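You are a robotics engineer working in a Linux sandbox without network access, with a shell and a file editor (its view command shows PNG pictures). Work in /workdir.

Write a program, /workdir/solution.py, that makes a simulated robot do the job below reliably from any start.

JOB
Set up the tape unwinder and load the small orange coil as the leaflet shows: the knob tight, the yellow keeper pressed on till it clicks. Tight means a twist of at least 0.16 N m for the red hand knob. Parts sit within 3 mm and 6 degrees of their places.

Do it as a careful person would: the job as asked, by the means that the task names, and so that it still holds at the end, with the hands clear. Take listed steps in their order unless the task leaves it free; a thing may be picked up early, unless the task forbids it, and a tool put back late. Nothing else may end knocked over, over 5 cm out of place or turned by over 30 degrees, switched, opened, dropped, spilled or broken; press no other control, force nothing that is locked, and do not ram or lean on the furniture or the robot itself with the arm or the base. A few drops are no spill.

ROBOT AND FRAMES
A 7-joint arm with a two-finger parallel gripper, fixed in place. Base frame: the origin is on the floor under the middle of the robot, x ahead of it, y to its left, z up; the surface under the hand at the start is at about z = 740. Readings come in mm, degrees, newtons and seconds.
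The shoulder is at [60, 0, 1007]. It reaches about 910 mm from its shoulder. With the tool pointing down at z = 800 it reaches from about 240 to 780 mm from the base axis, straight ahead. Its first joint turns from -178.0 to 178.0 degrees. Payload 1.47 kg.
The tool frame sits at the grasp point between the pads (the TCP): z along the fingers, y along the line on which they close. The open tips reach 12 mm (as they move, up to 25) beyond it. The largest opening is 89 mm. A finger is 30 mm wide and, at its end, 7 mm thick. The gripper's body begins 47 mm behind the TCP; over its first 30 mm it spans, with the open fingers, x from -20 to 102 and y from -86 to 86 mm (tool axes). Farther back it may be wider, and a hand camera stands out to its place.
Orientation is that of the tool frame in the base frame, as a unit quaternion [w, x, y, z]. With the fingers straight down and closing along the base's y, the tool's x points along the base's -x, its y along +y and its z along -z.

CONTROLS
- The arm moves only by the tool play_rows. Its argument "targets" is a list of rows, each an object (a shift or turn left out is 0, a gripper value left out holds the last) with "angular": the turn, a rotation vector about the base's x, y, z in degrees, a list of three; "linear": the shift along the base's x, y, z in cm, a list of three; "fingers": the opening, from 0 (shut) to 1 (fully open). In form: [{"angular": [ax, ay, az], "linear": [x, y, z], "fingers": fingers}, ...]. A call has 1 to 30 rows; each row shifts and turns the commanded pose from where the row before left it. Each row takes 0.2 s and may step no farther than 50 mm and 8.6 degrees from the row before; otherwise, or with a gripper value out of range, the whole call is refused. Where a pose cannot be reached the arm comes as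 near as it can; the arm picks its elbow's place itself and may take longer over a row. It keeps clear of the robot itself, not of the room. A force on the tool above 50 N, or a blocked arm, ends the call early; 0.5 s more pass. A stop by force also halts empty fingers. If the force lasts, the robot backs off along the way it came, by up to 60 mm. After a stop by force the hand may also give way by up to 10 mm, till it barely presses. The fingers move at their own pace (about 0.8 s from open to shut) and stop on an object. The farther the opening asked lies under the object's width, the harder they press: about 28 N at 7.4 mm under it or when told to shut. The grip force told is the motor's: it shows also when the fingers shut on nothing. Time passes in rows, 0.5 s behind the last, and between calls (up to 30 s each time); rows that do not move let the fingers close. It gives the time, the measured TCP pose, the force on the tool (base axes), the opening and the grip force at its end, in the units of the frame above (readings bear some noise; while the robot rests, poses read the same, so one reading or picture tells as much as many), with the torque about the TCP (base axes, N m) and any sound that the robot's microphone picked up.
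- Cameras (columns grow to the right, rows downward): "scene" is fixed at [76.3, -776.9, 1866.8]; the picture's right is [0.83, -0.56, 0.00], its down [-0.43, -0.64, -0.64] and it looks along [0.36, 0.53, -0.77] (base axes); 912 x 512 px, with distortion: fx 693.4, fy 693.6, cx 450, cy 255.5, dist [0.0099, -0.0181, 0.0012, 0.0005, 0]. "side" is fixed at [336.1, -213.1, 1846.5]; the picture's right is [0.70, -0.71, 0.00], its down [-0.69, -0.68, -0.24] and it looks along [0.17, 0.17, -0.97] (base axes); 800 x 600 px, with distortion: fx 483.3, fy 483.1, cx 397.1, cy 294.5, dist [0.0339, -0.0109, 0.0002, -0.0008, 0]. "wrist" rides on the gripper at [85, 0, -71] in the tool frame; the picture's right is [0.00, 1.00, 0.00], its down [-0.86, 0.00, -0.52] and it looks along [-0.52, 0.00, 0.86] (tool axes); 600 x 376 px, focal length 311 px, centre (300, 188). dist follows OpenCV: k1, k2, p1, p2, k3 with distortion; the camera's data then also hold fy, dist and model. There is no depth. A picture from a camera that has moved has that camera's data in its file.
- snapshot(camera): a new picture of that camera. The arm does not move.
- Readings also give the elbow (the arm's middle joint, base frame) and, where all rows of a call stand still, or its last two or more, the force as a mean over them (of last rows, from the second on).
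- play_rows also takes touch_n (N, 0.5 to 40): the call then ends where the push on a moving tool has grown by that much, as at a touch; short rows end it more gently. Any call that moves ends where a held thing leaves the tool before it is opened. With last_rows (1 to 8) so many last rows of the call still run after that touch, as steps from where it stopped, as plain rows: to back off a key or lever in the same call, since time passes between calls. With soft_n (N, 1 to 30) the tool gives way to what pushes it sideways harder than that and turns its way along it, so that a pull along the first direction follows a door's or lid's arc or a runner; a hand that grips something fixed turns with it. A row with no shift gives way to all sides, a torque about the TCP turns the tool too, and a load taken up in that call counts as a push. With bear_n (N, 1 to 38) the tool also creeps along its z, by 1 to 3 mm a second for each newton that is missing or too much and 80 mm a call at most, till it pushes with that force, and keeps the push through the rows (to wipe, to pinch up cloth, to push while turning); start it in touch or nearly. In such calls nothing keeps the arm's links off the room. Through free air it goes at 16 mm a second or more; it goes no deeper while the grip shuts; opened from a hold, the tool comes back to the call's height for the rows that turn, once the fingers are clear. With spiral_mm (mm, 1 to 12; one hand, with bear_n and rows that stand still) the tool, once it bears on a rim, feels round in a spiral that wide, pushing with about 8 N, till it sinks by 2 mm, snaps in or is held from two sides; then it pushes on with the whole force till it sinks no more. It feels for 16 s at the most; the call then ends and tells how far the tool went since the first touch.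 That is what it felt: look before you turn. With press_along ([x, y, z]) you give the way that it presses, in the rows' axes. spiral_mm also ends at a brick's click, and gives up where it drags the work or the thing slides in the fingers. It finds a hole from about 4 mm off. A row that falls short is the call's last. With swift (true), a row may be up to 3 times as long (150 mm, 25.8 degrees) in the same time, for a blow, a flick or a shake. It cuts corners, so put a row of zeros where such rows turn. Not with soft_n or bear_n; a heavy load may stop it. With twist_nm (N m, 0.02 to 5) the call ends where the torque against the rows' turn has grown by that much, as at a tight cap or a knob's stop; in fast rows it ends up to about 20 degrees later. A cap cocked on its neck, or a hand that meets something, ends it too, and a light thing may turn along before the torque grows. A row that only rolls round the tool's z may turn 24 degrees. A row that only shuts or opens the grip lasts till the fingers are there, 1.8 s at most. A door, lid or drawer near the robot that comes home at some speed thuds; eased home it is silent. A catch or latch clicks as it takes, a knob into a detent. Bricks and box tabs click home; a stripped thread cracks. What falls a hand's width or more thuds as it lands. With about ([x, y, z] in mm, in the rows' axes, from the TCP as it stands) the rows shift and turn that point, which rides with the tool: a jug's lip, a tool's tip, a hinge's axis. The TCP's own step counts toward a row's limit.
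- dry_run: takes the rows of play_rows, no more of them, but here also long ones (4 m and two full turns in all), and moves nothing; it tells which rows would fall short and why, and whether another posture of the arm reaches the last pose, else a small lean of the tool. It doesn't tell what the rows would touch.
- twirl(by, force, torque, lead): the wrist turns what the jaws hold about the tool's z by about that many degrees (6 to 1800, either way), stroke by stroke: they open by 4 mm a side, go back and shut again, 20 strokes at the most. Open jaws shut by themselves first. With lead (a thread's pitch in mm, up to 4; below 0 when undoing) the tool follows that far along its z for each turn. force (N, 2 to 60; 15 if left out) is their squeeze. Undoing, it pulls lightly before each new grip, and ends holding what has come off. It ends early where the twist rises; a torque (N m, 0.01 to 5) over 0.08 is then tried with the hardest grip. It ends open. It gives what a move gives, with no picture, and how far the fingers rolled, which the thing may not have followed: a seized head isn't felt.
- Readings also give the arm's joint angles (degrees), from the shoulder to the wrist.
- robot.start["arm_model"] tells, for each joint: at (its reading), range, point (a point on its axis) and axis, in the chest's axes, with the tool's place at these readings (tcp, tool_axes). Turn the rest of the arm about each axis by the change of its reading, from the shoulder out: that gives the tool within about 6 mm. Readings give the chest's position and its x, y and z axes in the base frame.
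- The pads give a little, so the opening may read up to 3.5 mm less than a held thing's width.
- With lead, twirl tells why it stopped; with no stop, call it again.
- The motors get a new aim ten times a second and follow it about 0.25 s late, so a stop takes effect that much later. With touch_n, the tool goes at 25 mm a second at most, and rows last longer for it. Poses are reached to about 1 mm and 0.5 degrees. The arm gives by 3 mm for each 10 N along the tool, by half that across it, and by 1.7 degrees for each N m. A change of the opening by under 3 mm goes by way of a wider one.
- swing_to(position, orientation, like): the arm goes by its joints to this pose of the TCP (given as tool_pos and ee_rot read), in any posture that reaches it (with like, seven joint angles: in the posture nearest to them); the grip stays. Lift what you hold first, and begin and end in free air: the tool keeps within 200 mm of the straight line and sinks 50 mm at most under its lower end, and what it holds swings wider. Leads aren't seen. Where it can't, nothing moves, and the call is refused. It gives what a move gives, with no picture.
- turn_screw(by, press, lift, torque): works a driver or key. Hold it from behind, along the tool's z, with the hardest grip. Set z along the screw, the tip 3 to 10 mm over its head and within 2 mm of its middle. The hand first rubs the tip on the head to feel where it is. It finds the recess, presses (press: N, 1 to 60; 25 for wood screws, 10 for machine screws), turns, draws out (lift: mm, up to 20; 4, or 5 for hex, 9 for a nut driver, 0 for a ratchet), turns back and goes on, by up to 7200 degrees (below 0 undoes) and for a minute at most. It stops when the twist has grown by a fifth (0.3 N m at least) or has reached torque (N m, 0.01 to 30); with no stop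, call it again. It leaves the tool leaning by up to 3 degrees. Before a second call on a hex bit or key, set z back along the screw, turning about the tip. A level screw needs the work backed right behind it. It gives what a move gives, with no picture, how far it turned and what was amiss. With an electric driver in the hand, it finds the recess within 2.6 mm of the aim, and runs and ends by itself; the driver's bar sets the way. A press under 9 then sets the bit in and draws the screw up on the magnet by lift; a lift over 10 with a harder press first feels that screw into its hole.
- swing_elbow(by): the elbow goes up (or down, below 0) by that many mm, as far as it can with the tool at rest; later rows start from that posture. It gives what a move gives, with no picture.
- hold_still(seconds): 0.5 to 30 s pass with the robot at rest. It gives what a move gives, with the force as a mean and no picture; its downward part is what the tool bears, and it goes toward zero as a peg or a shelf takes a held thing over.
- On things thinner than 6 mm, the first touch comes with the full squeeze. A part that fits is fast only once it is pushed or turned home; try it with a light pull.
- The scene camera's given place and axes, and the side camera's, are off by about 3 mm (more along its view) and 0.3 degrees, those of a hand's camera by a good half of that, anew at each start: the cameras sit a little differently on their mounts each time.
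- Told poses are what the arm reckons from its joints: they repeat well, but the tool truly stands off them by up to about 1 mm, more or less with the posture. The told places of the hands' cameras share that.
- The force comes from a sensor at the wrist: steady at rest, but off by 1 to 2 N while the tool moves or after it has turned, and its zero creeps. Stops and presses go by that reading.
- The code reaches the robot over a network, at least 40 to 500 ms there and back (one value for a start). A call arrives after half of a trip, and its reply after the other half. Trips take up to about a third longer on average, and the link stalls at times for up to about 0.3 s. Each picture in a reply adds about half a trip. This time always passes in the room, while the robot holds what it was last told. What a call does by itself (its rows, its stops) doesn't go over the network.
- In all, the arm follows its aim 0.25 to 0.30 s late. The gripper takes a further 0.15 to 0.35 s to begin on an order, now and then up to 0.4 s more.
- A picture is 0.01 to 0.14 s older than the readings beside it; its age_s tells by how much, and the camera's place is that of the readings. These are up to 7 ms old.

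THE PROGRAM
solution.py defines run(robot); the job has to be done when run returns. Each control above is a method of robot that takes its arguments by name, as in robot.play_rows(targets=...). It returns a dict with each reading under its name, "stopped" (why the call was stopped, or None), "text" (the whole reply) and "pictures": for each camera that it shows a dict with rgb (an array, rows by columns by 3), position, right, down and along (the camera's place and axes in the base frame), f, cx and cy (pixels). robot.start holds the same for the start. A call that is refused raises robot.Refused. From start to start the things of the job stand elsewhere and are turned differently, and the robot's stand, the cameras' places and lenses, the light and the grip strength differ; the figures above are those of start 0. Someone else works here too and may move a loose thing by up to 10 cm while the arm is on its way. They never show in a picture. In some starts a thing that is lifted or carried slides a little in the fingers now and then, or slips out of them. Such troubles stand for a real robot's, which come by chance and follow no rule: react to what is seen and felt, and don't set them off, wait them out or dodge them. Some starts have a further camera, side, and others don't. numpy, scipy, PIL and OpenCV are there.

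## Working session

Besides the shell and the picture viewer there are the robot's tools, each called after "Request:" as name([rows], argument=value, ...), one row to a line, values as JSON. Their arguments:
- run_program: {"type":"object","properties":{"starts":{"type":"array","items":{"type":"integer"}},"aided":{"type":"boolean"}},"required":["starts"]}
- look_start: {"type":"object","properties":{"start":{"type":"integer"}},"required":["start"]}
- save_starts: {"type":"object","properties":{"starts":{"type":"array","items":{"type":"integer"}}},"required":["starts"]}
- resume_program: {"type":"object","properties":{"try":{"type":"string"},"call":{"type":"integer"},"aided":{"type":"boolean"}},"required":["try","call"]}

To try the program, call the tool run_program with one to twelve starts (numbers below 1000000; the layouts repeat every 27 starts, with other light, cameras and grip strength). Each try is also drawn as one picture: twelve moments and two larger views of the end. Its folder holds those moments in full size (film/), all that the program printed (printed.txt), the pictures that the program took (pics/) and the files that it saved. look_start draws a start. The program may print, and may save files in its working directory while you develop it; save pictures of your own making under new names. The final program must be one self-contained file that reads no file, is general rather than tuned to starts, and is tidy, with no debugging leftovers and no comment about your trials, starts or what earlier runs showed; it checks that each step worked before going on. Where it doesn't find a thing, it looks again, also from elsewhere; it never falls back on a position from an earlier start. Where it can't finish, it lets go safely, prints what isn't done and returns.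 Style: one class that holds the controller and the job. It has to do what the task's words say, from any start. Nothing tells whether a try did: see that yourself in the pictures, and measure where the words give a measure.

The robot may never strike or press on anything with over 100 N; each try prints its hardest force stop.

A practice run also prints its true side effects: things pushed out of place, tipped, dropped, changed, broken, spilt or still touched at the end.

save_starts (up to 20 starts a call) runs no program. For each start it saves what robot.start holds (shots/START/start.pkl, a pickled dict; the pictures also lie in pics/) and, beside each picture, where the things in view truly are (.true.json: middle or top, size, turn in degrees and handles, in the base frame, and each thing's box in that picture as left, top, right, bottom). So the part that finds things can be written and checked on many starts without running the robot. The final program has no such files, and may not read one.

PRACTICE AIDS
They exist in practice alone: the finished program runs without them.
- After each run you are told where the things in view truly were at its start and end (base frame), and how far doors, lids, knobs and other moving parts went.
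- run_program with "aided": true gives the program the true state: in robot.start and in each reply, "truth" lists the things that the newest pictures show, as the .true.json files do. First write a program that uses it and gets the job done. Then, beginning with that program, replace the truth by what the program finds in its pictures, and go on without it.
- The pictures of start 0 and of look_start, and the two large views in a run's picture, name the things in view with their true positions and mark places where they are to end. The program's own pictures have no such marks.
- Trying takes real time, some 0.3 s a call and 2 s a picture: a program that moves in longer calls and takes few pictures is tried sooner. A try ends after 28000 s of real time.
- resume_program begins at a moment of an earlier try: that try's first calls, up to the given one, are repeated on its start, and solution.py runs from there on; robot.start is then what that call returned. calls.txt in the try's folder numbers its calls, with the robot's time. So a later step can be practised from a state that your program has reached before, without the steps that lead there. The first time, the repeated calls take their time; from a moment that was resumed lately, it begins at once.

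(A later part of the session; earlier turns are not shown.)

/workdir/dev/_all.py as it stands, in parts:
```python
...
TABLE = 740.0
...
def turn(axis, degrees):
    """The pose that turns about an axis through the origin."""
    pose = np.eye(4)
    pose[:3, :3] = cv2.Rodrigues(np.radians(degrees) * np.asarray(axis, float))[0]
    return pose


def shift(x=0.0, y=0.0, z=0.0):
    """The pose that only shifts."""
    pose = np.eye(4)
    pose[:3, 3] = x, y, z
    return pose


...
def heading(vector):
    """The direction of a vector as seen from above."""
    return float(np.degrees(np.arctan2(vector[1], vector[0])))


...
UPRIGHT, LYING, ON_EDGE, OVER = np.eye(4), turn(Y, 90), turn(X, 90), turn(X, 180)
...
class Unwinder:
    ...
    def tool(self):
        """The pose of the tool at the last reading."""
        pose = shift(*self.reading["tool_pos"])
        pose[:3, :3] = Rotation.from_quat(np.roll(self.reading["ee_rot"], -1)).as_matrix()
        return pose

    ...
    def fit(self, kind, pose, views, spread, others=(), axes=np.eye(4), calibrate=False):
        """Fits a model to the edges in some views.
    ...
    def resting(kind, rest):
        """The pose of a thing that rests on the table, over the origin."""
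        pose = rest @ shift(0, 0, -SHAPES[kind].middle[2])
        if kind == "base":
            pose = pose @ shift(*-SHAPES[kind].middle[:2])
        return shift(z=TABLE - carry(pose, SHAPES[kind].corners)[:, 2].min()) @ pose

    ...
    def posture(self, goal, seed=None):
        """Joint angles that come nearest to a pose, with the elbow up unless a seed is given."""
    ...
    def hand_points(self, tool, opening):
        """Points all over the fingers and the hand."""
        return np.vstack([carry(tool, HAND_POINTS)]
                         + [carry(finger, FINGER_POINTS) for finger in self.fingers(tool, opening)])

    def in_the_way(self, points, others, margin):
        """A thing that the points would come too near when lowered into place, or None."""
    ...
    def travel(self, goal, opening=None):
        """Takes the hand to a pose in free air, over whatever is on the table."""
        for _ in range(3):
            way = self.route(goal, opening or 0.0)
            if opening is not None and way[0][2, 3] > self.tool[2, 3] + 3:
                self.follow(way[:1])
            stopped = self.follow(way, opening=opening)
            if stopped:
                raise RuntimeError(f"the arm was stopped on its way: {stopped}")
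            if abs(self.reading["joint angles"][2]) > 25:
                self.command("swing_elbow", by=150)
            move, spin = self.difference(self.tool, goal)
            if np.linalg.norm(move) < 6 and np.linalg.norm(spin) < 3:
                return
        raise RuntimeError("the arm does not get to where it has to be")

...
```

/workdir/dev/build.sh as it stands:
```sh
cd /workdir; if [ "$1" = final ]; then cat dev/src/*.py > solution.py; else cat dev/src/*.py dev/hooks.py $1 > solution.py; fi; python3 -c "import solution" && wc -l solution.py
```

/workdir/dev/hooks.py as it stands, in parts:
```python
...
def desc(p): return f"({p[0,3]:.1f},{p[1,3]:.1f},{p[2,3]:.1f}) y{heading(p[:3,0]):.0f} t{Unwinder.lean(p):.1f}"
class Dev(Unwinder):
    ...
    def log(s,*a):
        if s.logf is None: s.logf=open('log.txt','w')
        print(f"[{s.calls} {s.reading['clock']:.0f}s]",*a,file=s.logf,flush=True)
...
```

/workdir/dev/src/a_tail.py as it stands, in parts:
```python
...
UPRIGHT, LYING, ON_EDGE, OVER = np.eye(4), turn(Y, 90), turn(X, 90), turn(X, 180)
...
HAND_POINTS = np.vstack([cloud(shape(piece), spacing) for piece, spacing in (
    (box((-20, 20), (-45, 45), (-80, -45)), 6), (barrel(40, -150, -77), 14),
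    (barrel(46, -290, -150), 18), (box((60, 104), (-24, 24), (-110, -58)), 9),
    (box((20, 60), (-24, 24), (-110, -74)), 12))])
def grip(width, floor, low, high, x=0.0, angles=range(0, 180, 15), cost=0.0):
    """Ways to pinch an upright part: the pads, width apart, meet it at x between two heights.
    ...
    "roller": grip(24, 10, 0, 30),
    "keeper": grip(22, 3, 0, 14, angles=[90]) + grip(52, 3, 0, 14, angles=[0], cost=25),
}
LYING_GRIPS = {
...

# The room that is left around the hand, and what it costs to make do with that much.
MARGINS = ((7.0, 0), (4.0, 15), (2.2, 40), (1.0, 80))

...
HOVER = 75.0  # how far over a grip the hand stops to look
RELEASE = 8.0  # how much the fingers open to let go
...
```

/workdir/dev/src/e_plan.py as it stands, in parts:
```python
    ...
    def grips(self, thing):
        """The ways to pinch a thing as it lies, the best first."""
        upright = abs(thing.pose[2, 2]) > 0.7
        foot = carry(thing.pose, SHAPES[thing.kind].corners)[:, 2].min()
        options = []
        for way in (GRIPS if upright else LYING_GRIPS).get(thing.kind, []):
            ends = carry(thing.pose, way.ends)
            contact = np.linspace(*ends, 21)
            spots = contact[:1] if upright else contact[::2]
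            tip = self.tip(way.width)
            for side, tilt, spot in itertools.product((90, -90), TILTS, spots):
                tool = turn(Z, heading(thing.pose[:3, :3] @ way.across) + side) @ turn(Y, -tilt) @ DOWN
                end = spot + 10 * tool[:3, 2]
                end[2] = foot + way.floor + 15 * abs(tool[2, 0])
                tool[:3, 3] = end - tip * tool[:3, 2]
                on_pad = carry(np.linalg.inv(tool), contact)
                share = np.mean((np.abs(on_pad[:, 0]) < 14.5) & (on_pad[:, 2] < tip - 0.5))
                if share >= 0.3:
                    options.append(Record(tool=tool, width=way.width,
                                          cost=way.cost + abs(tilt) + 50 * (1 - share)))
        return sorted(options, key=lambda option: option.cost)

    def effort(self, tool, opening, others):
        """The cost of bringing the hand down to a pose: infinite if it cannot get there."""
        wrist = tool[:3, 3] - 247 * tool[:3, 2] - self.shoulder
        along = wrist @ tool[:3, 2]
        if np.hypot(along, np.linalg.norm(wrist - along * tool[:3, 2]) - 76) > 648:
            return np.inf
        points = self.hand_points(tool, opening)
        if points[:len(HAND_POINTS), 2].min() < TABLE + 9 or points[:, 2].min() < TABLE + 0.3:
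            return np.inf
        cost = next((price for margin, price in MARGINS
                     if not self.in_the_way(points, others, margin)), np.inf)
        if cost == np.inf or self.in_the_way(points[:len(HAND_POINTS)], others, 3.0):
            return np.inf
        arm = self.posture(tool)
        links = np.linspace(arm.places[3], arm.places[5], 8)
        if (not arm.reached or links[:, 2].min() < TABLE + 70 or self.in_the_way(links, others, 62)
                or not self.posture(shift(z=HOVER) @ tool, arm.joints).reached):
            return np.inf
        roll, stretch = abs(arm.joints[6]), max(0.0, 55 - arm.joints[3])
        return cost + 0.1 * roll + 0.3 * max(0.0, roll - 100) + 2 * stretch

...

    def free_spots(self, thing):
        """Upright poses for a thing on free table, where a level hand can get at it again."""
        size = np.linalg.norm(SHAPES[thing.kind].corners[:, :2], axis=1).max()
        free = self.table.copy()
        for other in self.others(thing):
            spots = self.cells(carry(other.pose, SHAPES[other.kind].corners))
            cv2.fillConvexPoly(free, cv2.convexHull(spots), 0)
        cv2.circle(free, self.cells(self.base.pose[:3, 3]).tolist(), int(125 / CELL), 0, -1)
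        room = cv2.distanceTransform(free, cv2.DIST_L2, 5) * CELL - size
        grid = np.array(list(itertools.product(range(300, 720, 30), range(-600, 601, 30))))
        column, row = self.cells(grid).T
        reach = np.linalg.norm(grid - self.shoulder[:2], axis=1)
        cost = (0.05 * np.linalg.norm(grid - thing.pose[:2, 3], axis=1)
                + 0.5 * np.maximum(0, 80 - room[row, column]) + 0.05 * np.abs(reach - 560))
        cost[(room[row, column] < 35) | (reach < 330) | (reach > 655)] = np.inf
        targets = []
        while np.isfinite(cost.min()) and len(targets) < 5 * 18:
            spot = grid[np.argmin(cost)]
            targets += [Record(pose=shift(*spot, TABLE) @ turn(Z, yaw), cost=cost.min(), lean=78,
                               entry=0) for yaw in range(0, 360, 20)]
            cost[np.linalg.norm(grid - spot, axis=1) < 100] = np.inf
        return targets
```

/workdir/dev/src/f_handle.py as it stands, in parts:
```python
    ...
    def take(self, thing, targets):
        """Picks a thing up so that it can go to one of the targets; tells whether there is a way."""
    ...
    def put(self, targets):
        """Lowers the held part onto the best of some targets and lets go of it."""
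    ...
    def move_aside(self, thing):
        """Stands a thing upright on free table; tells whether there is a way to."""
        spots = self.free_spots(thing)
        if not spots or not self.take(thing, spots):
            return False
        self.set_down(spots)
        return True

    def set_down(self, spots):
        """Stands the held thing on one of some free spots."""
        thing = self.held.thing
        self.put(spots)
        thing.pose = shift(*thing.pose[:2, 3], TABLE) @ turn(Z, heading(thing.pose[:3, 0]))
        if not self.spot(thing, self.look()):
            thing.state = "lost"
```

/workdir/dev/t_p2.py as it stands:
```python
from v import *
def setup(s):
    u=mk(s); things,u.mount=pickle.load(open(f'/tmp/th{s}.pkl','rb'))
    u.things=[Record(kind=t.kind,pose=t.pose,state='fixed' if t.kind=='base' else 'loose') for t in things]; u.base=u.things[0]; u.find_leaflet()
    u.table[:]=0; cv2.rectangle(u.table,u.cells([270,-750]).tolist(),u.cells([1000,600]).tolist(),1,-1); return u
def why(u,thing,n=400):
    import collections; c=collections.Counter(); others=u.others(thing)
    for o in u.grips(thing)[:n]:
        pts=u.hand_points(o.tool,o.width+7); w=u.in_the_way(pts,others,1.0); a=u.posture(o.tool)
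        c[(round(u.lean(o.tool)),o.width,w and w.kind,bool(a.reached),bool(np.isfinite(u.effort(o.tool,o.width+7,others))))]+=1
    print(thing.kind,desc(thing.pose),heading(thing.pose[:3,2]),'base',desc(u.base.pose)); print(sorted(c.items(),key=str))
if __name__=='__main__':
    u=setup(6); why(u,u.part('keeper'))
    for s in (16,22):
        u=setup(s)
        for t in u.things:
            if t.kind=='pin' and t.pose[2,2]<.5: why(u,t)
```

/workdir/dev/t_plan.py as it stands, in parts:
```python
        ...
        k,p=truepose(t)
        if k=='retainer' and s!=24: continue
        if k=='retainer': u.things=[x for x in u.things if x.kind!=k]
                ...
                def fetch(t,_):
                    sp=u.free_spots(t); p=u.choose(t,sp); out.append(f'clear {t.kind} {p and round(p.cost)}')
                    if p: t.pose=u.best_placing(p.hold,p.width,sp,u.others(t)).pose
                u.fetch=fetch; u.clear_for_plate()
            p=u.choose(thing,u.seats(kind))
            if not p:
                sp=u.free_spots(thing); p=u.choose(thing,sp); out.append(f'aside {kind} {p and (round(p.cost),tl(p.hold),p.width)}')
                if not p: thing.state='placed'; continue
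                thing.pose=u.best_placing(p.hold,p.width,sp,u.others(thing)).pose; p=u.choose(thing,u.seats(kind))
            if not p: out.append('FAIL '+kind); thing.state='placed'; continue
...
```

```bash
cd /workdir/dev; python3 - <<'E'
s=open('src/e_plan.py').read()
s=s.replace('''                if share >= 0.3:
                    options.append(Record(tool=tool, width=way.width,
                                          cost=way.cost + abs(tilt) + 50 * (1 - share)))
''','''                cost = way.cost + abs(tilt) + 50 * (1 - share) + self.strain(tool)
                if share >= 0.3 and cost < np.inf:
                    options.append(Record(tool=tool, width=way.width, cost=cost))
''')
i=s.index('    def effort('); j=s.index('    def free_spots(')
s=s[:i]+'''    def strain(self, tool):
        """The cost of a pose to the arm, stretched out or rolled far: infinite if out of reach."""
        wrist = tool[:3, 3] - 247 * tool[:3, 2] - self.shoulder
        along = wrist @ tool[:3, 2]
        reach = np.hypot(along, np.linalg.norm(wrist - along * tool[:3, 2]) - 76)
        roll = abs((heading(wrist) - heading(tool[:3, 1]) + 90) % 360 - 180)
        if reach > 647 or roll > 145 or tool[2, 2] > -0.2:
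            return np.inf
        return 0.1 * roll + 0.3 * max(0, roll - 100) + 2 * max(0, reach - 622)

    def tightness(self, tool, opening, others):
        """The cost of the little room that the hand has at a pose: infinite if it won't fit."""
        points = self.hand_points(tool, opening)
        body = points[:len(HAND_POINTS)]
        if body[:, 2].min() < TABLE + 9 or points[:, 2].min() < TABLE + 0.3:
            return np.inf
        cost = 0
        for margin, price in MARGINS:
            if not self.in_the_way(points, others, margin):
                break
            cost = price
        if cost == np.inf or (cost and self.in_the_way(body, others, 3.0)):
            return np.inf
        arm = self.posture(tool)
        links = np.linspace(arm.places[3], arm.places[5], 8)
        if (not arm.reached or links[:, 2].min() < TABLE + 70 or self.in_the_way(links, others, 62)
                or not self.posture(shift(z=HOVER) @ tool, arm.joints).reached):
            return np.inf
        return cost

    def best_placing(self, hold, width, targets, others, limit=np.inf):
        """The cheapest of some targets for a part that sits in the hand at hold."""
        back, best, patience = np.linalg.inv(hold), None, 0
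        ways = [(target.cost + self.strain(target.pose @ back), target) for target in targets
                if self.lean(target.pose @ back) < target.lean]
        for cost, target in sorted(ways, key=lambda way: way[0]):
            if cost + patience >= limit:
                break
            cost += self.tightness(target.pose @ back, width + RELEASE, others)
            patience += 2 * (best is not None)
            if cost < limit:
                best, limit = Record(**{**vars(target), "cost": cost}), cost
        return best

    def choose(self, thing, targets, others=None):
        """The best grip on a thing with which it can be brought to one of some targets."""
        others = self.others(thing) if others is None else others
        best, limit, patience = None, np.inf, 0
        for option in self.grips(thing):
            if option.cost + patience >= limit:
                break
            hold = np.linalg.inv(option.tool) @ thing.pose
            for play, price in ((14, 0), (7, 20)):
                tight = price + self.tightness(option.tool, option.width + play, others)
                if tight <= 40:
                    break
            cost = option.cost + tight
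            if cost < limit:
                placing = self.best_placing(hold, option.width, targets, others, limit - cost)
                patience += 3 * (best is not None)
                if placing or not targets:
                    limit = cost + (placing.cost if placing else 0)
                    best = Record(hold=hold, width=option.width, opening=option.width + play, cost=limit)
        return best

'''+s[j:]
i=s.index('        targets = []\n        while')
s=s[:i]+'''        targets = []
        for _ in range(5):
            spot, price = grid[np.argmin(cost)], cost.min()
            if price == np.inf:
                break
            ways = [(turn(Z, yaw) @ shift(z=TABLE), price, 78) for yaw in range(0, 360, 20)]
            if self.lean(thing.pose) > 45:
                ways += [(turn(Z, heading(spot) + yaw) @ self.resting(thing.kind, LYING), price + 130, 15)
                         for yaw in (0, -40, 40, -80, 80)]
            targets += [Record(pose=shift(*spot) @ pose, cost=value, lean=lean, entry=0)
                        for pose, value, lean in ways]
            cost[np.linalg.norm(grid - spot, axis=1) < 100] = np.inf
        return targets
'''
s=s.replace('"""Upright poses for a thing on free table, where a level hand can get at it again."""','''"""Poses for a thing on free table, where the hand can get at it from straight above.

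        A lying thing may, at a price, be laid down again in a direction that suits the wrist.
        """''')
open('src/e_plan.py','w').write(s)
s=open('src/a_tail.py').read()
s=s.replace("MARGINS = ((7.0, 0), (4.0, 15), (2.2, 40), (1.0, 80))","MARGINS = ((7.0, 15), (4.0, 40), (2.2, 80), (1.0, np.inf))").replace("# The room that is left around the hand, and what it costs to make do with that much.","# Room around the hand, and what it costs to make do with less than that.")
s=s.replace('''grip(52, 3, 0, 14, angles=[0], cost=25),''','''grip(52, 3, 0, 14, angles=[0], cost=25)
              + grip(54, 3, 0, 14, angles=[-14, 14], cost=70),''')
open('src/a_tail.py','w').write(s)
s=open('src/f_handle.py').read()
s=s.replace('''        self.put(spots)
        thing.pose = shift(*thing.pose[:2, 3], TABLE) @ turn(Z, heading(thing.pose[:3, 0]))
''','''        pose = self.put(spots).pose
        thing.pose = shift(*(thing.pose - pose)[:2, 3]) @ pose
''')
open('src/f_handle.py','w').write(s)
s=open('t_plan.py').read()
s=s.replace("        if k=='retainer' and","        if k is None: continue\n        if k=='retainer' and")
s=s.replace("            if not p:\n                sp=","            for _ in range(3):\n                if p: break\n                sp=").replace("if not p: thing.state='placed'; continue\n                thing","if not p: break\n                thing")
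open('t_plan.py','w').write(s)
E
(python3 t_plan.py 2 4 6 8 9 11 & python3 t_plan.py 16 18 21 22 23 24; wait)
```

```text
2 aside bearing (111, 51, 42), bea 39, clear pin 66, clear pin 70, clear knob 21, clear keeper 38, pla 16, pin 30, pin 30, pin 33, aside coil (103, 38, 30), coi 52, ret 26, kno 4, rol 18, rol 35, kee 31 22s
4 bea 40, clear roller 42, pla 15, pin 30, pin 31, pin 32, coi 51, aside retainer (88, 51, 30), ret 27, kno 5, rol 18, rol 61/t20, kee 37 12s
6 bea 40, clear roller 38, pla 16, pin 30, pin 31, pin 33, coi 52, aside retainer (84, 51, 30), ret 29, kno 5, rol 18, rol 34, aside keeper (197, 56, 54), kee 37 12s
8 aside bearing (98, 51, 42), bea 39, clear keeper 36, pla 18, pin 29, pin 30, pin 36, coi 67, ret 28, kno 4, rol 19, rol 104/t20, kee 31 7s
9 bea 39, pla 14, pin 30, pin 30, pin 33, coi 54, ret 35, kno 4, rol 17, rol 32, kee 35 7s
11 bea 40, pla 18, pin 30, pin 59/t20, aside pin (114, 56, 14), pin 34, coi 84/t20, ret 26, kno 4, rol 18, rol 35, kee 38 7s
16 bea 41, pla 17, aside pin (150, 0, 14), aside pin (133, 0, 14), aside pin (133, 0, 14), FAIL pin, aside pin (156, 0, 14), aside pin (136, 0, 14), aside pin (136, 0, 14), FAIL pin, pin 30, aside coil (95, 38, 30), coi 50, ret 92/t20, kno 23/t10, rol 19, rol 36, kee 38 13s
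18 bea 40, pla 16, pin 30, pin 31, pin 32, coi 53, aside retainer (82, 45, 30), ret 26, kno 4, rol 21, aside roller (70, 30, 24), rol 34, kee 30 9s
21 bea 39, pla 17, pin 30, pin 30, pin 60/t20, aside coil (106, 45, 30), coi 54, ret 47/t10, kno 5, rol 18, rol 50, kee 30 7s
22 bea 41, clear pin 162, pla 15, aside pin (143, 0, 14), aside pin (135, 0, 14), aside pin (135, 0, 14), FAIL pin, pin 45, pin 31, aside coil (106, 45, 30), coi 57, ret 47/t10, kno 4, rol 17, rol 35, kee 52/t10 16s
23 bea 42/t10, clear roller 31, clear knob 24, pla 17, pin 30, pin 30, pin 34, aside coil (101, 30, 30), coi 55, ret 27, kno 5, rol 19, rol 35, kee 37 12s
24 bea 40, clear pin 38, clear roller 41, pla 16, pin 30, pin 31, pin 61/t20, coi 55, ret 26, kno 5, rol 18, rol 35, kee 40 22s
```

```bash
cd /workdir/dev
cat > t_p3.py <<'E'
from t_p2 import *
u=setup(16); t=[t for t in u.things if t.kind=='pin' and t.pose[2,2]<.5][0]
sp=u.free_spots(t); t.pose=[x for x in sp if x.lean==15][0].pose; print(desc(t.pose)); sp=[x for x in u.free_spots(t) if x.lean>15]; others=u.others(t)
for o in u.grips(t):
    hold=np.linalg.inv(o.tool)@t.pose; back=np.linalg.inv(hold)
    if not (back[2,2]<0 and u.lean(back)<78): continue
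    ti=u.tightness(o.tool,28,others)
    if ti==np.inf and u.lean(o.tool)>35: continue
    ws=[(x,u.strain(x.pose@back)) for x in sp]; ws=[(x,c) for x,c in ws if c<np.inf]
    pts=u.hand_points(sp[0].pose@back,22)
    print(round(u.lean(o.tool)),round(o.cost),ti,'up' if back[2,0]>0 else 'down',len(ws),'minz',pts[:len(HAND_POINTS),2].min().round(),pts[len(HAND_POINTS):,2].min().round(1),sum(u.posture(x.pose@back).reached for x,c in ws),min([x.cost+c+u.tightness(x.pose@back,22,others) for x,c in ws] or [0]))
E
python3 t_p3.py | head -40
```

```text
(349.5,-436.9,746.8) yaw -51.3 tilt 90.0
20 32 0 up 54 minz 749.0 737.2 6 inf
20 32 0 up 54 minz 747.0 735.2 6 inf
20 32 0 up 54 minz 745.0 733.2 6 inf
20 35 0 up 54 minz 743.0 731.2 6 inf
20 37 0 up 54 minz 751.0 739.2 6 inf
20 39 0 up 54 minz 741.0 729.2 6 inf
20 42 0 up 54 minz 753.0 741.2 6 21.135388177722866
20 47 0 up 54 minz 755.0 743.2 6 21.135388177722866
20 51 0 up 54 minz 757.0 745.2 6 21.135388177722866
30 54 0 up 57 minz 768.0 738.7 12 inf
30 54 0 up 57 minz 766.0 736.7 11 inf
30 54 0 up 57 minz 764.0 734.7 11 inf
30 54 0 up 57 minz 762.0 732.7 11 inf
30 54 0 up 57 minz 760.0 730.7 11 inf
30 54 0 up 57 minz 758.0 728.7 11 inf
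30 59 0 up 57 minz 770.0 740.7 12 2.4538710145568303
30 64 0 up 57 minz 772.0 742.7 12 2.4538710145568303
```

```bash
cd /workdir/dev; python3 - <<'E'
s=open('src/e_plan.py').read()
s=s.replace('''    def free_spots(self, thing):
        """Poses for a thing on free table, where the hand can get at it from straight above.

        A lying thing may, at a price, be laid down again in a direction that suits the wrist.
        """''','''    def free_spots(self, thing, lying=False):
        """Poses for a thing on free table, where the hand can get at it from straight above.

        It stands upright there, or lies in a direction from which the wrist can stand it up.
        """''')
i=s.index('            ways = [(turn(Z, yaw) @ shift(z=TABLE)'); j=s.index('            cost[np.linalg.norm(grid - spot')
s=s[:i]+'''            rest = self.resting(thing.kind, LYING if lying else UPRIGHT)
            targets += [Record(pose=shift(*spot) @ turn(Z, heading(spot) + yaw) @ rest,
                               cost=price, lean=15 if lying else 72, entry=0)
                        for yaw in (range(-60, 61, 30) if lying else range(0, 360, 20))]
'''+s[j:]
open('src/e_plan.py','w').write(s)
s=open('src/f_handle.py').read()
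s=s.replace('''        """Stands a thing upright on free table; tells whether there is a way to."""
        spots = self.free_spots(thing)
        if not spots or not self.take(thing, spots):
            return False
        self.set_down(spots)
        return True
''','''        """Moves a thing to free table, upright if it can; tells whether there is a way to."""
        for lying in (False, True) if self.lean(thing.pose) > 45 else (False,):
            spots = self.free_spots(thing, lying)
            if spots and self.take(thing, spots):
                self.set_down(spots)
                return True
        return False
''')
open('src/f_handle.py','w').write(s)
s=open('t_plan.py').read()
s=s.replace("sp=u.free_spots(thing); p=u.choose(thing,sp); out","sp=u.free_spots(thing); p=u.choose(thing,sp)\n                if not p and thing.pose[2,2]<.5: sp=u.free_spots(thing,True); p=u.choose(thing,sp)\n                out")
s=s.replace("sp=u.free_spots(t); p=u.choose(t,sp); out","sp=u.free_spots(t); p=u.choose(t,sp)\n                    if not p and t.pose[2,2]<.5: sp=u.free_spots(t,True); p=u.choose(t,sp)\n                    out")
open('t_plan.py','w').write(s)
E
(python3 t_plan.py 2 16 & python3 t_plan.py 22; wait); sh build.sh
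```

```text
22 bea 41, clear pin 38, pla 15, aside pin (73, 20, 14), pin 30, pin 46, pin 32, aside coil (106, 45, 30), coi 58, ret 47/t10, kno 4, rol 17, rol 35, kee 52/t10 17s
2 aside bearing (111, 51, 42), bea 39, clear pin 67, clear pin 70, clear knob 22, clear keeper 37, pla 16, pin 30, pin 30, pin 34, aside coil (102, 38, 30), coi 51, ret 26, kno 5, rol 18, rol 35, kee 30 23s
16 bea 41, pla 17, aside pin (20, 0, 14), aside pin (63, 20, 14), pin 29, aside pin (119, 20, 14), pin 30, pin 33, aside coil (96, 38, 30), coi 53, ret 92/t20, kno 23/t10, rol 19, rol 36, kee 38 15s
1201 solution.py
```

Request:
run_program(starts=[9], aided=true)

```text
start 9: the program ran to its end; ended at 602 s after 243 calls; force stops 0; side effects: none; picture: runs/013_start9/film.png
truly, at the start (base frame, mm): thrust bearing middle [704.0, 75.0, 748.0], turned -68.0 degrees; coil plate middle [385.0, 275.0, 758.0], turned 38.0 degrees; centring pin middle [396.0, 62.0, 757.0], turned 113.0 degrees; centring pin middle [527.0, -137.0, 757.0], turned 78.0 degrees; centring pin middle [734.0, 4.0, 757.0], turned 42.0 degrees; small orange tape coil middle [683.0, -213.0, 751.0], turned -99.0 degrees; three-armed coil retainer middle [470.0, 591.0, 749.0], turned -18.0 degrees; white guide roller middle [460.0, 12.0, 755.0], turned -62.0 degrees; white guide roller middle [643.0, -63.0, 755.0], turned -148.0 degrees; red hand knob middle [668.0, 209.0, 749.0], turned 77.0 degrees; yellow roller keeper middle [377.0, -231.0, 747.0], turned 153.0 degrees
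truly, at the end (base frame, mm): thrust bearing middle [560.0, 140.0, 760.0], turned -61.0 degrees; coil plate middle [560.0, 140.0, 786.0], turned 30.0 degrees; centring pin middle [536.0, 181.0, 785.0], turned 68.0 degrees; centring pin middle [536.0, 100.0, 785.0], turned 109.0 degrees; centring pin middle [607.0, 141.0, 785.0], turned 57.0 degrees; small orange tape coil middle [560.0, 140.0, 787.0], turned -94.0 degrees; three-armed coil retainer middle [576.0, 140.0, 813.0], turned -90.0 degrees; white guide roller middle [573.0, -10.0, 787.0], turned -67.0 degrees; white guide roller middle [547.0, -10.0, 787.0], turned -157.0 degrees; red hand knob middle [560.0, 140.0, 832.0], turned 69.0 degrees; yellow roller keeper middle [560.0, -10.0, 810.0], turned -90.0 degrees; leaflet middle [905.0, 69.0, 873.0], turned -89.0 degrees
Trouble: the roller does not go into its place
The unwinder is set up and loaded.
clock 602.2 pictures 49
```

```bash
cd /workdir; grep -v "^\[[0-9]* [0-9]*s\]     " runs/013_start9/log.txt | grep -v " look " | sed -E 's/\] +/] /; s/ \([-0-9., ]*\) \(/ (/' | cut -c1-175 | head -110
```

```text
[16 32s] detect base (559.0,140.2,740.0) y0 t0.0 0.58/0.85
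[26 56s] fit base (559.6,140.4,740.0) y0 t0.0 d [ 0.6  0.3 -0. ] score 0.64 shown 1.00  [0.58, -1.76, -2.03, -0.24, -0.05, -0.16]
[26 56s] fit base (559.6,140.4,740.0) y0 t0.0 d [-0.  0. -0.] score 0.64 shown 1.00  [0.56, -1.75, -2.04, -0.23, -0.05, -0.18]
[26 56s] detect plate (383.7,274.9,740.0) y8 t0.0 0.82/1.12
[26 56s] detect coil (682.2,-212.5,740.0) y-0 t0.0 0.65/0.84
[26 56s] detect retainer (464.5,573.9,740.0) y72 t0.0 0.73/0.87
[26 56s] detect strip (479.4,-199.9,740.0) y90 t0.0 0.75/1.02
[26 56s] detect keeper (376.3,-231.1,740.0) y64 t0.0 0.75/0.91
[26 56s] detect knob (667.1,208.7,740.0) y18 t0.0 0.61/0.85
[26 56s] detect bearing (703.2,74.7,740.0) y-0 t0.0 0.65/0.93
[26 56s] detect roller (459.1,12.3,740.0) y-0 t0.0 0.76/0.94; (641.5,-62.8,740.0) y0 t0.0 0.71/0.90; (498.2,-848.7,752.0) y-17 t90.0 0.43/0.56
[26 56s] detect pin (394.9,61.6,740.0) y-0 t0.0 0.88/1.13; (526.2,-136.8,740.0) y0 t0.0 0.66/0.90; (733.5,3.8,740.0) y-0 t0.0 0.63/0.88
[26 56s] TAKE bearing (703.2,74.7,740.0) y-0 t0.0 seat
[28 68s] fit bearing (704.0,75.1,740.0) y-0 t0.0 d [0.8 0.4 0. ] score 0.76 shown 1.00 est-true [0.  0.1 0. ] tilt 0 
[33 76s] took True
[33 76s] PUT bearing
[35 80s] fit bearing (559.4,140.7,852.0) y15 t0.6 d [ 0.2  0.1 -0.2] score 0.71 shown 0.86 est-true [-0.6 -0.3  0. ] tilt 0 
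[35 80s] fit bearing (559.5,140.8,851.9) y15 t0.7 d [ 0.2  0.2 -0.3] score 0.83 shown 0.90 est-true [-0.5 -0.2 -0.1] tilt 0 
[42 112s] put at (559.6,140.4,768.0) y15 t0.0 15
[43 112s] fit bearing (559.6,140.3,751.7) y15 t0.0 d [ 0.1 -0.2 -0.3] score 0.72 shown 0.92 est-true [-0.4  0.3 -0.3] tilt 0 
[43 112s] TAKE plate (383.7,274.9,740.0) y8 t0.0 seat
[47 117s] fit plate (8, 8, 0, 0, 0, np.float64(8.511164058467944)) (384.2,275.3,740.0) y8 t0.0 d [ 0.5  0.4 -0. ] score 0.85 shown 0.88 est-true [-0.8  0.3 -0. ] tilt 0 
[52 126s] took True
[52 126s] PUT plate
[54 129s] fit plate (560.2,140.3,851.5) y0 t0.0 d [ 0.   0.1 -0.1] score 0.81 shown 0.69 est-true [ 0.2  0.3 -0.5] tilt 0 
[54 129s] fit plate (560.2,140.4,851.5) y0 t0.0 d [ 0.   0.2 -0.1] score 0.84 shown 0.68 est-true [ 0.2  0.4 -0.5] tilt 0 
[60 140s] put at (559.6,140.4,768.0) y0 t0.0 1
[61 140s] fit plate (559.9,140.6,767.3) y0 t0.0 d [ 0.4  0.2 -0.7] score 0.80 shown 0.83 est-true [-0.1 -0.4 -0.7] tilt 0 
[61 140s] TAKE pin (733.5,3.8,740.0) y-0 t0.0 seat
[63 146s] fit pin (734.1,4.2,740.0) y0 t0.0 d [ 0.6  0.4 -0. ] score 0.82 shown 1.00 est-true [ 0.1  0.2 -0.3] tilt 0 
[68 154s] took True
[68 154s] PUT pin
[70 157s] fit pin (606.7,140.7,791.6) y15 t0.7 d [ 0.  0. -0.] score 0.71 shown 0.66 est-true [-0.3 -0.4  0.3] tilt 0 
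[70 157s] fit pin (607.3,141.0,792.7) y15 t1.6 d [0.7 0.3 1.1] score 0.75 shown 0.66 est-true [0.7 0.  1.4] tilt 0 
[76 165s] put at (606.6,140.7,768.5) y15 t0.0 15
[77 165s] fit pin (606.3,141.2,767.6) y15 t0.0 d [-0.2  0.5 -0.9] score 0.83 shown 0.79 est-true [-0.7  0.2 -0.7] tilt 0 
[77 165s] fit plate (559.3,140.6,767.9) y0 t0.0 d [-0.3  0.2 -0.1] score 0.77 shown 0.68 est-true [-0.7 -0.4 -0.1] tilt 0 
[77 165s] TAKE pin (526.2,-136.8,740.0) y0 t0.0 seat
[79 171s] fit pin (527.0,-136.4,740.0) y0 t0.0 d [ 0.9  0.3 -0. ] score 0.79 shown 1.00 est-true [ 0.   0.6 -0.3] tilt 0 
[84 178s] took True
[84 178s] PUT pin
[86 182s] fit pin (535.8,98.9,789.4) y30 t0.5 d [ 0.  0. -0.] score 0.58 shown 0.65 est-true [-0.2 -0.1 -0.9] tilt 0 
[86 182s] fit pin (536.1,99.1,789.7) y30 t1.3 d [0.3 0.2 0.3] score 0.77 shown 0.65 est-true [ 0.4  0.2 -0.5] tilt 0 
[92 190s] put at (536.3,99.6,768.5) y30 t0.0 15
[93 190s] fit pin (535.9,100.1,768.8) y30 t0.0 d [-0.4  0.5  0.3] score 0.81 shown 0.79 est-true [-0.1  0.1  0.6] tilt 0 
[93 190s] fit plate (559.3,140.6,767.5) y-0 t0.0 d [-0.3  0.2 -0.5] score 0.77 shown 0.69 est-true [-0.7 -0.4 -0.5] tilt 0 
[93 190s] TAKE pin (394.9,61.6,740.0) y-0 t0.0 seat
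[95 194s] fit pin (395.2,61.7,740.0) y0 t0.0 d [ 0.4  0.1 -0. ] score 0.77 shown 1.00 est-true [-0.8 -0.3 -0.3] tilt 0 
[100 202s] took True
[100 202s] PUT pin
[102 206s] fit pin (536.1,181.1,791.1) y-45 t0.3 d [ 0.  0. -0.] score 0.61 shown 0.67 est-true [ 0.1  0.1 -0.2] tilt 1 
[102 206s] fit pin (536.4,181.0,791.5) y-45 t1.2 d [ 0.4 -0.1  0.4] score 0.77 shown 0.65 est-true [ 0.7 -0.1  0.2] tilt 1 
[108 214s] put at (536.1,181.1,768.5) y-45 t0.0 20
[109 214s] fit pin (536.0,181.0,767.5) y-45 t0.0 d [-0.1 -0.2 -1. ] score 0.85 shown 0.79 est-true [ 0.  -0.  -0.7] tilt 0 
[109 214s] fit plate (559.7,140.5,767.3) y-0 t0.0 d [ 0.1  0.1 -0.7] score 0.74 shown 0.61 est-true [-0.3  0.5 -0.7] tilt 0 
[109 214s] TAKE coil (682.2,-212.5,740.0) y-58 t0.0 seat
[111 220s] fit coil (682.7,-212.4,740.0) y-58 t0.0 d [ 0.5  0.  -0. ] score 0.67 shown 0.83 est-true [-0.3  0.6 -0. ] tilt 0 
[116 228s] took True
[116 228s] PUT coil
[118 232s] fit coil (559.5,141.5,817.5) y-53 t0.4 d [ 0. -0. -0.] score 0.36 shown 0.40 est-true [-0.4  1.6 -0.5] tilt 0 
[118 232s] fit coil (558.6,140.4,816.9) y-53 t0.6 d [-0.9 -1.1 -0.6] score 0.60 shown 0.41 est-true [-1.4  0.4 -1.1] tilt 0 
[124 241s] put at (559.6,140.4,776.0) y-53 t0.0 15
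[125 241s] fit coil (559.2,140.4,774.5) y-53 t0.0 d [-0.4 -0.  -1.5] score 0.74 shown 0.69 est-true [-0.8  0.4 -1.5] tilt 0 
[125 241s] TAKE retainer (464.5,573.9,740.0) y72 t0.0 seat
[128 248s] fit retainer (8, 8, 0, 0, 0, np.float64(8.888361340708652)) (464.3,575.1,740.0) y73 t0.0 d [-0.2  1.2 -0. ] score 0.75 shown 0.97 est-true [-0.6  0.4 -0. ] tilt 0 
[133 256s] took True
[133 256s] PUT retainer
[135 261s] fit retainer (559.8,139.5,851.5) y0 t0.8 d [-0.   0.  -0.1] score 0.61 shown 0.64 est-true [ 0.8  0.6 -0.5] tilt 0 
[135 261s] fit retainer (559.5,139.4,851.3) y-0 t1.2 d [-0.3 -0.  -0.3] score 0.75 shown 0.64 est-true [ 0.6  0.5 -0.8] tilt 0 
[141 270s] put at (559.6,140.4,804.0) y-0 t0.0 15
[142 270s] fit retainer (559.3,140.3,802.8) y-0 t0.0 d [-0.2 -0.1 -1.2] score 0.59 shown 0.93 est-true [ 0.4  0.3 -1.2] tilt 0 
[142 270s] TAKE knob (667.1,208.7,740.0) y18 t0.0 seat
[144 274s] fit knob (667.7,209.1,740.0) y18 t0.0 d [0.5 0.5 0. ] score 0.76 shown 1.00 est-true [-0.3  0.1 -0. ] tilt 0 
[149 282s] took True
[149 282s] PUT knob
[151 285s] fit knob (559.7,140.6,851.2) y1 t0.5 d [ 0.1  0.1 -0.1] score 0.63 shown 1.00 est-true [-0.3  0.6  0.2] tilt 0 
[151 285s] fit knob (560.1,140.7,851.4) y0 t0.4 d [0.5 0.1 0.1] score 0.67 shown 1.00 est-true [0.1 0.7 0.4] tilt 0 
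[157 293s] put at (559.6,140.4,830.0) y0 t0.0 2
[158 293s] fit knob (560.2,140.4,830.9) y-1 t0.0 d [ 0.7 -0.   0.9] score 0.76 shown 1.00 est-true [0.2 0.4 0.9] tilt 0 
[168 472s] fit knob (559.9,140.4,823.5) y8 t0.0 d [0.4 0.  1. ] score 0.76 shown 1.00 est-true [-0.1  0.4  0.5] tilt 0 
[168 472s] TAKE roller (459.1,12.3,740.0) y-0 t0.0 seat
[170 476s] fit roller (459.7,12.2,740.0) y-0 t0.0 d [ 0.6 -0.1  0. ] score 0.79 shown 1.00 est-true [-0.3  0.2  0. ] tilt 0 
[175 484s] took True
[175 484s] PUT roller
[177 486s] fit roller (574.1,-9.6,825.9) y0 t0.4 d [ 0. -0. -0.] score 0.17 shown 0.59 est-true [ 0.1  0.4 -0.1] tilt 0 
[177 486s] fit roller (575.0,-9.5,825.6) y0 t0.4 d [ 0.9  0.  -0.3] score 0.76 shown 0.59 est-true [ 1.   0.5 -0.4] tilt 0 
[183 496s] put at (572.6,-9.5,772.0) y0 t0.0 0
[184 496s] fit roller (573.1,-9.3,772.1) y0 t0.0 d [0.4 0.2 0.1] score 0.88 shown 0.95 est-true [0.1 0.7 0.1] tilt 0 
[184 496s] TAKE roller (641.5,-62.8,740.0) y0 t0.0 seat
[186 499s] fit roller (643.0,-62.7,740.0) y0 t0.0 d [1.5 0.1 0. ] score 0.83 shown 1.00 est-true [0.  0.3 0. ] tilt 0 
[191 506s] took True
[191 506s] PUT roller
[193 509s] fit roller (547.3,-9.4,825.9) y0 t0.4 d [ 0.  0. -0.] score 0.75 shown 0.64 est-true [ 0.3  0.6 -0.1] tilt 0 
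[193 509s] fit roller (547.1,-9.3,825.6) y0 t0.4 d [-0.2  0.1 -0.3] score 0.77 shown 0.64 est-true [ 0.1  0.7 -0.4] tilt 0 
[199 535s] TROUBLE the roller does not go into its place
[200 537s] PUT roller
[202 539s] fit roller (600.6,-150.4,753.9) y-14 t0.2 d [-0. -0. -0.] score 0.31 shown 0.59 est-true [ 0.6 -0.4 -0.1] tilt 5 
[202 539s] fit roller (599.0,-150.0,753.8) y-14 t5.3 d [-1.5  0.4 -0.1] score 0.76 shown 0.59 est-true [ 0.4 -0.3 -0.2] tilt 5 
[208 547s] put at (600.0,-150.0,740.0) y-14 t0.0 5
[209 547s] fit roller (600.9,-149.6,740.0) y-14 t0.0 d [-0.   0.2  0. ] score 0.81 shown 1.00 est-true [-0.1  0.4  0. ] tilt 0 
[209 547s] TAKE roller (600.9,-149.6,740.0) y-14 t0.0 seat
[211 550s] fit roller (601.1,-149.7,740.0) y-14 t0.0 d [ 0.3 -0.1  0. ] score 0.80 shown 1.00 est-true [0.1 0.3 0. ] tilt 0 
[216 558s] took True
[216 558s] PUT roller
[218 560s] fit roller (547.0,-9.3,825.8) y-0 t0.4 d [ 0. -0. -0.] score 0.79 shown 0.57 est-true [-0.   0.7 -0.2] tilt 0 
[218 560s] fit roller (546.7,-9.2,825.4) y-0 t0.5 d [-0.3  0.  -0.4] score 0.79 shown 0.58 est-true [-0.4  0.7 -0.6] tilt 0 
[224 570s] put at (547.6,-9.6,772.0) y0 t0.0 15
[225 570s] fit roller (547.5,-9.6,772.2) y0 t0.0 d [-0.1  0.   0.2] score 0.82 shown 0.81 est-true [0.5 0.4 0.2] tilt 0 
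[225 570s] TAKE keeper (376.3,-231.1,740.0) y64 t0.0 seat
[227 576s] fit keeper (8, 8, 0, 0, 0, np.float64(19.758955816200643)) (376.9,-231.0,740.0) y63 t0.0 d [ 0.6  0.1 -0. ] score 0.87 shown 1.00 est-true [-0.1 -0.  -0. ] tilt 0 
```

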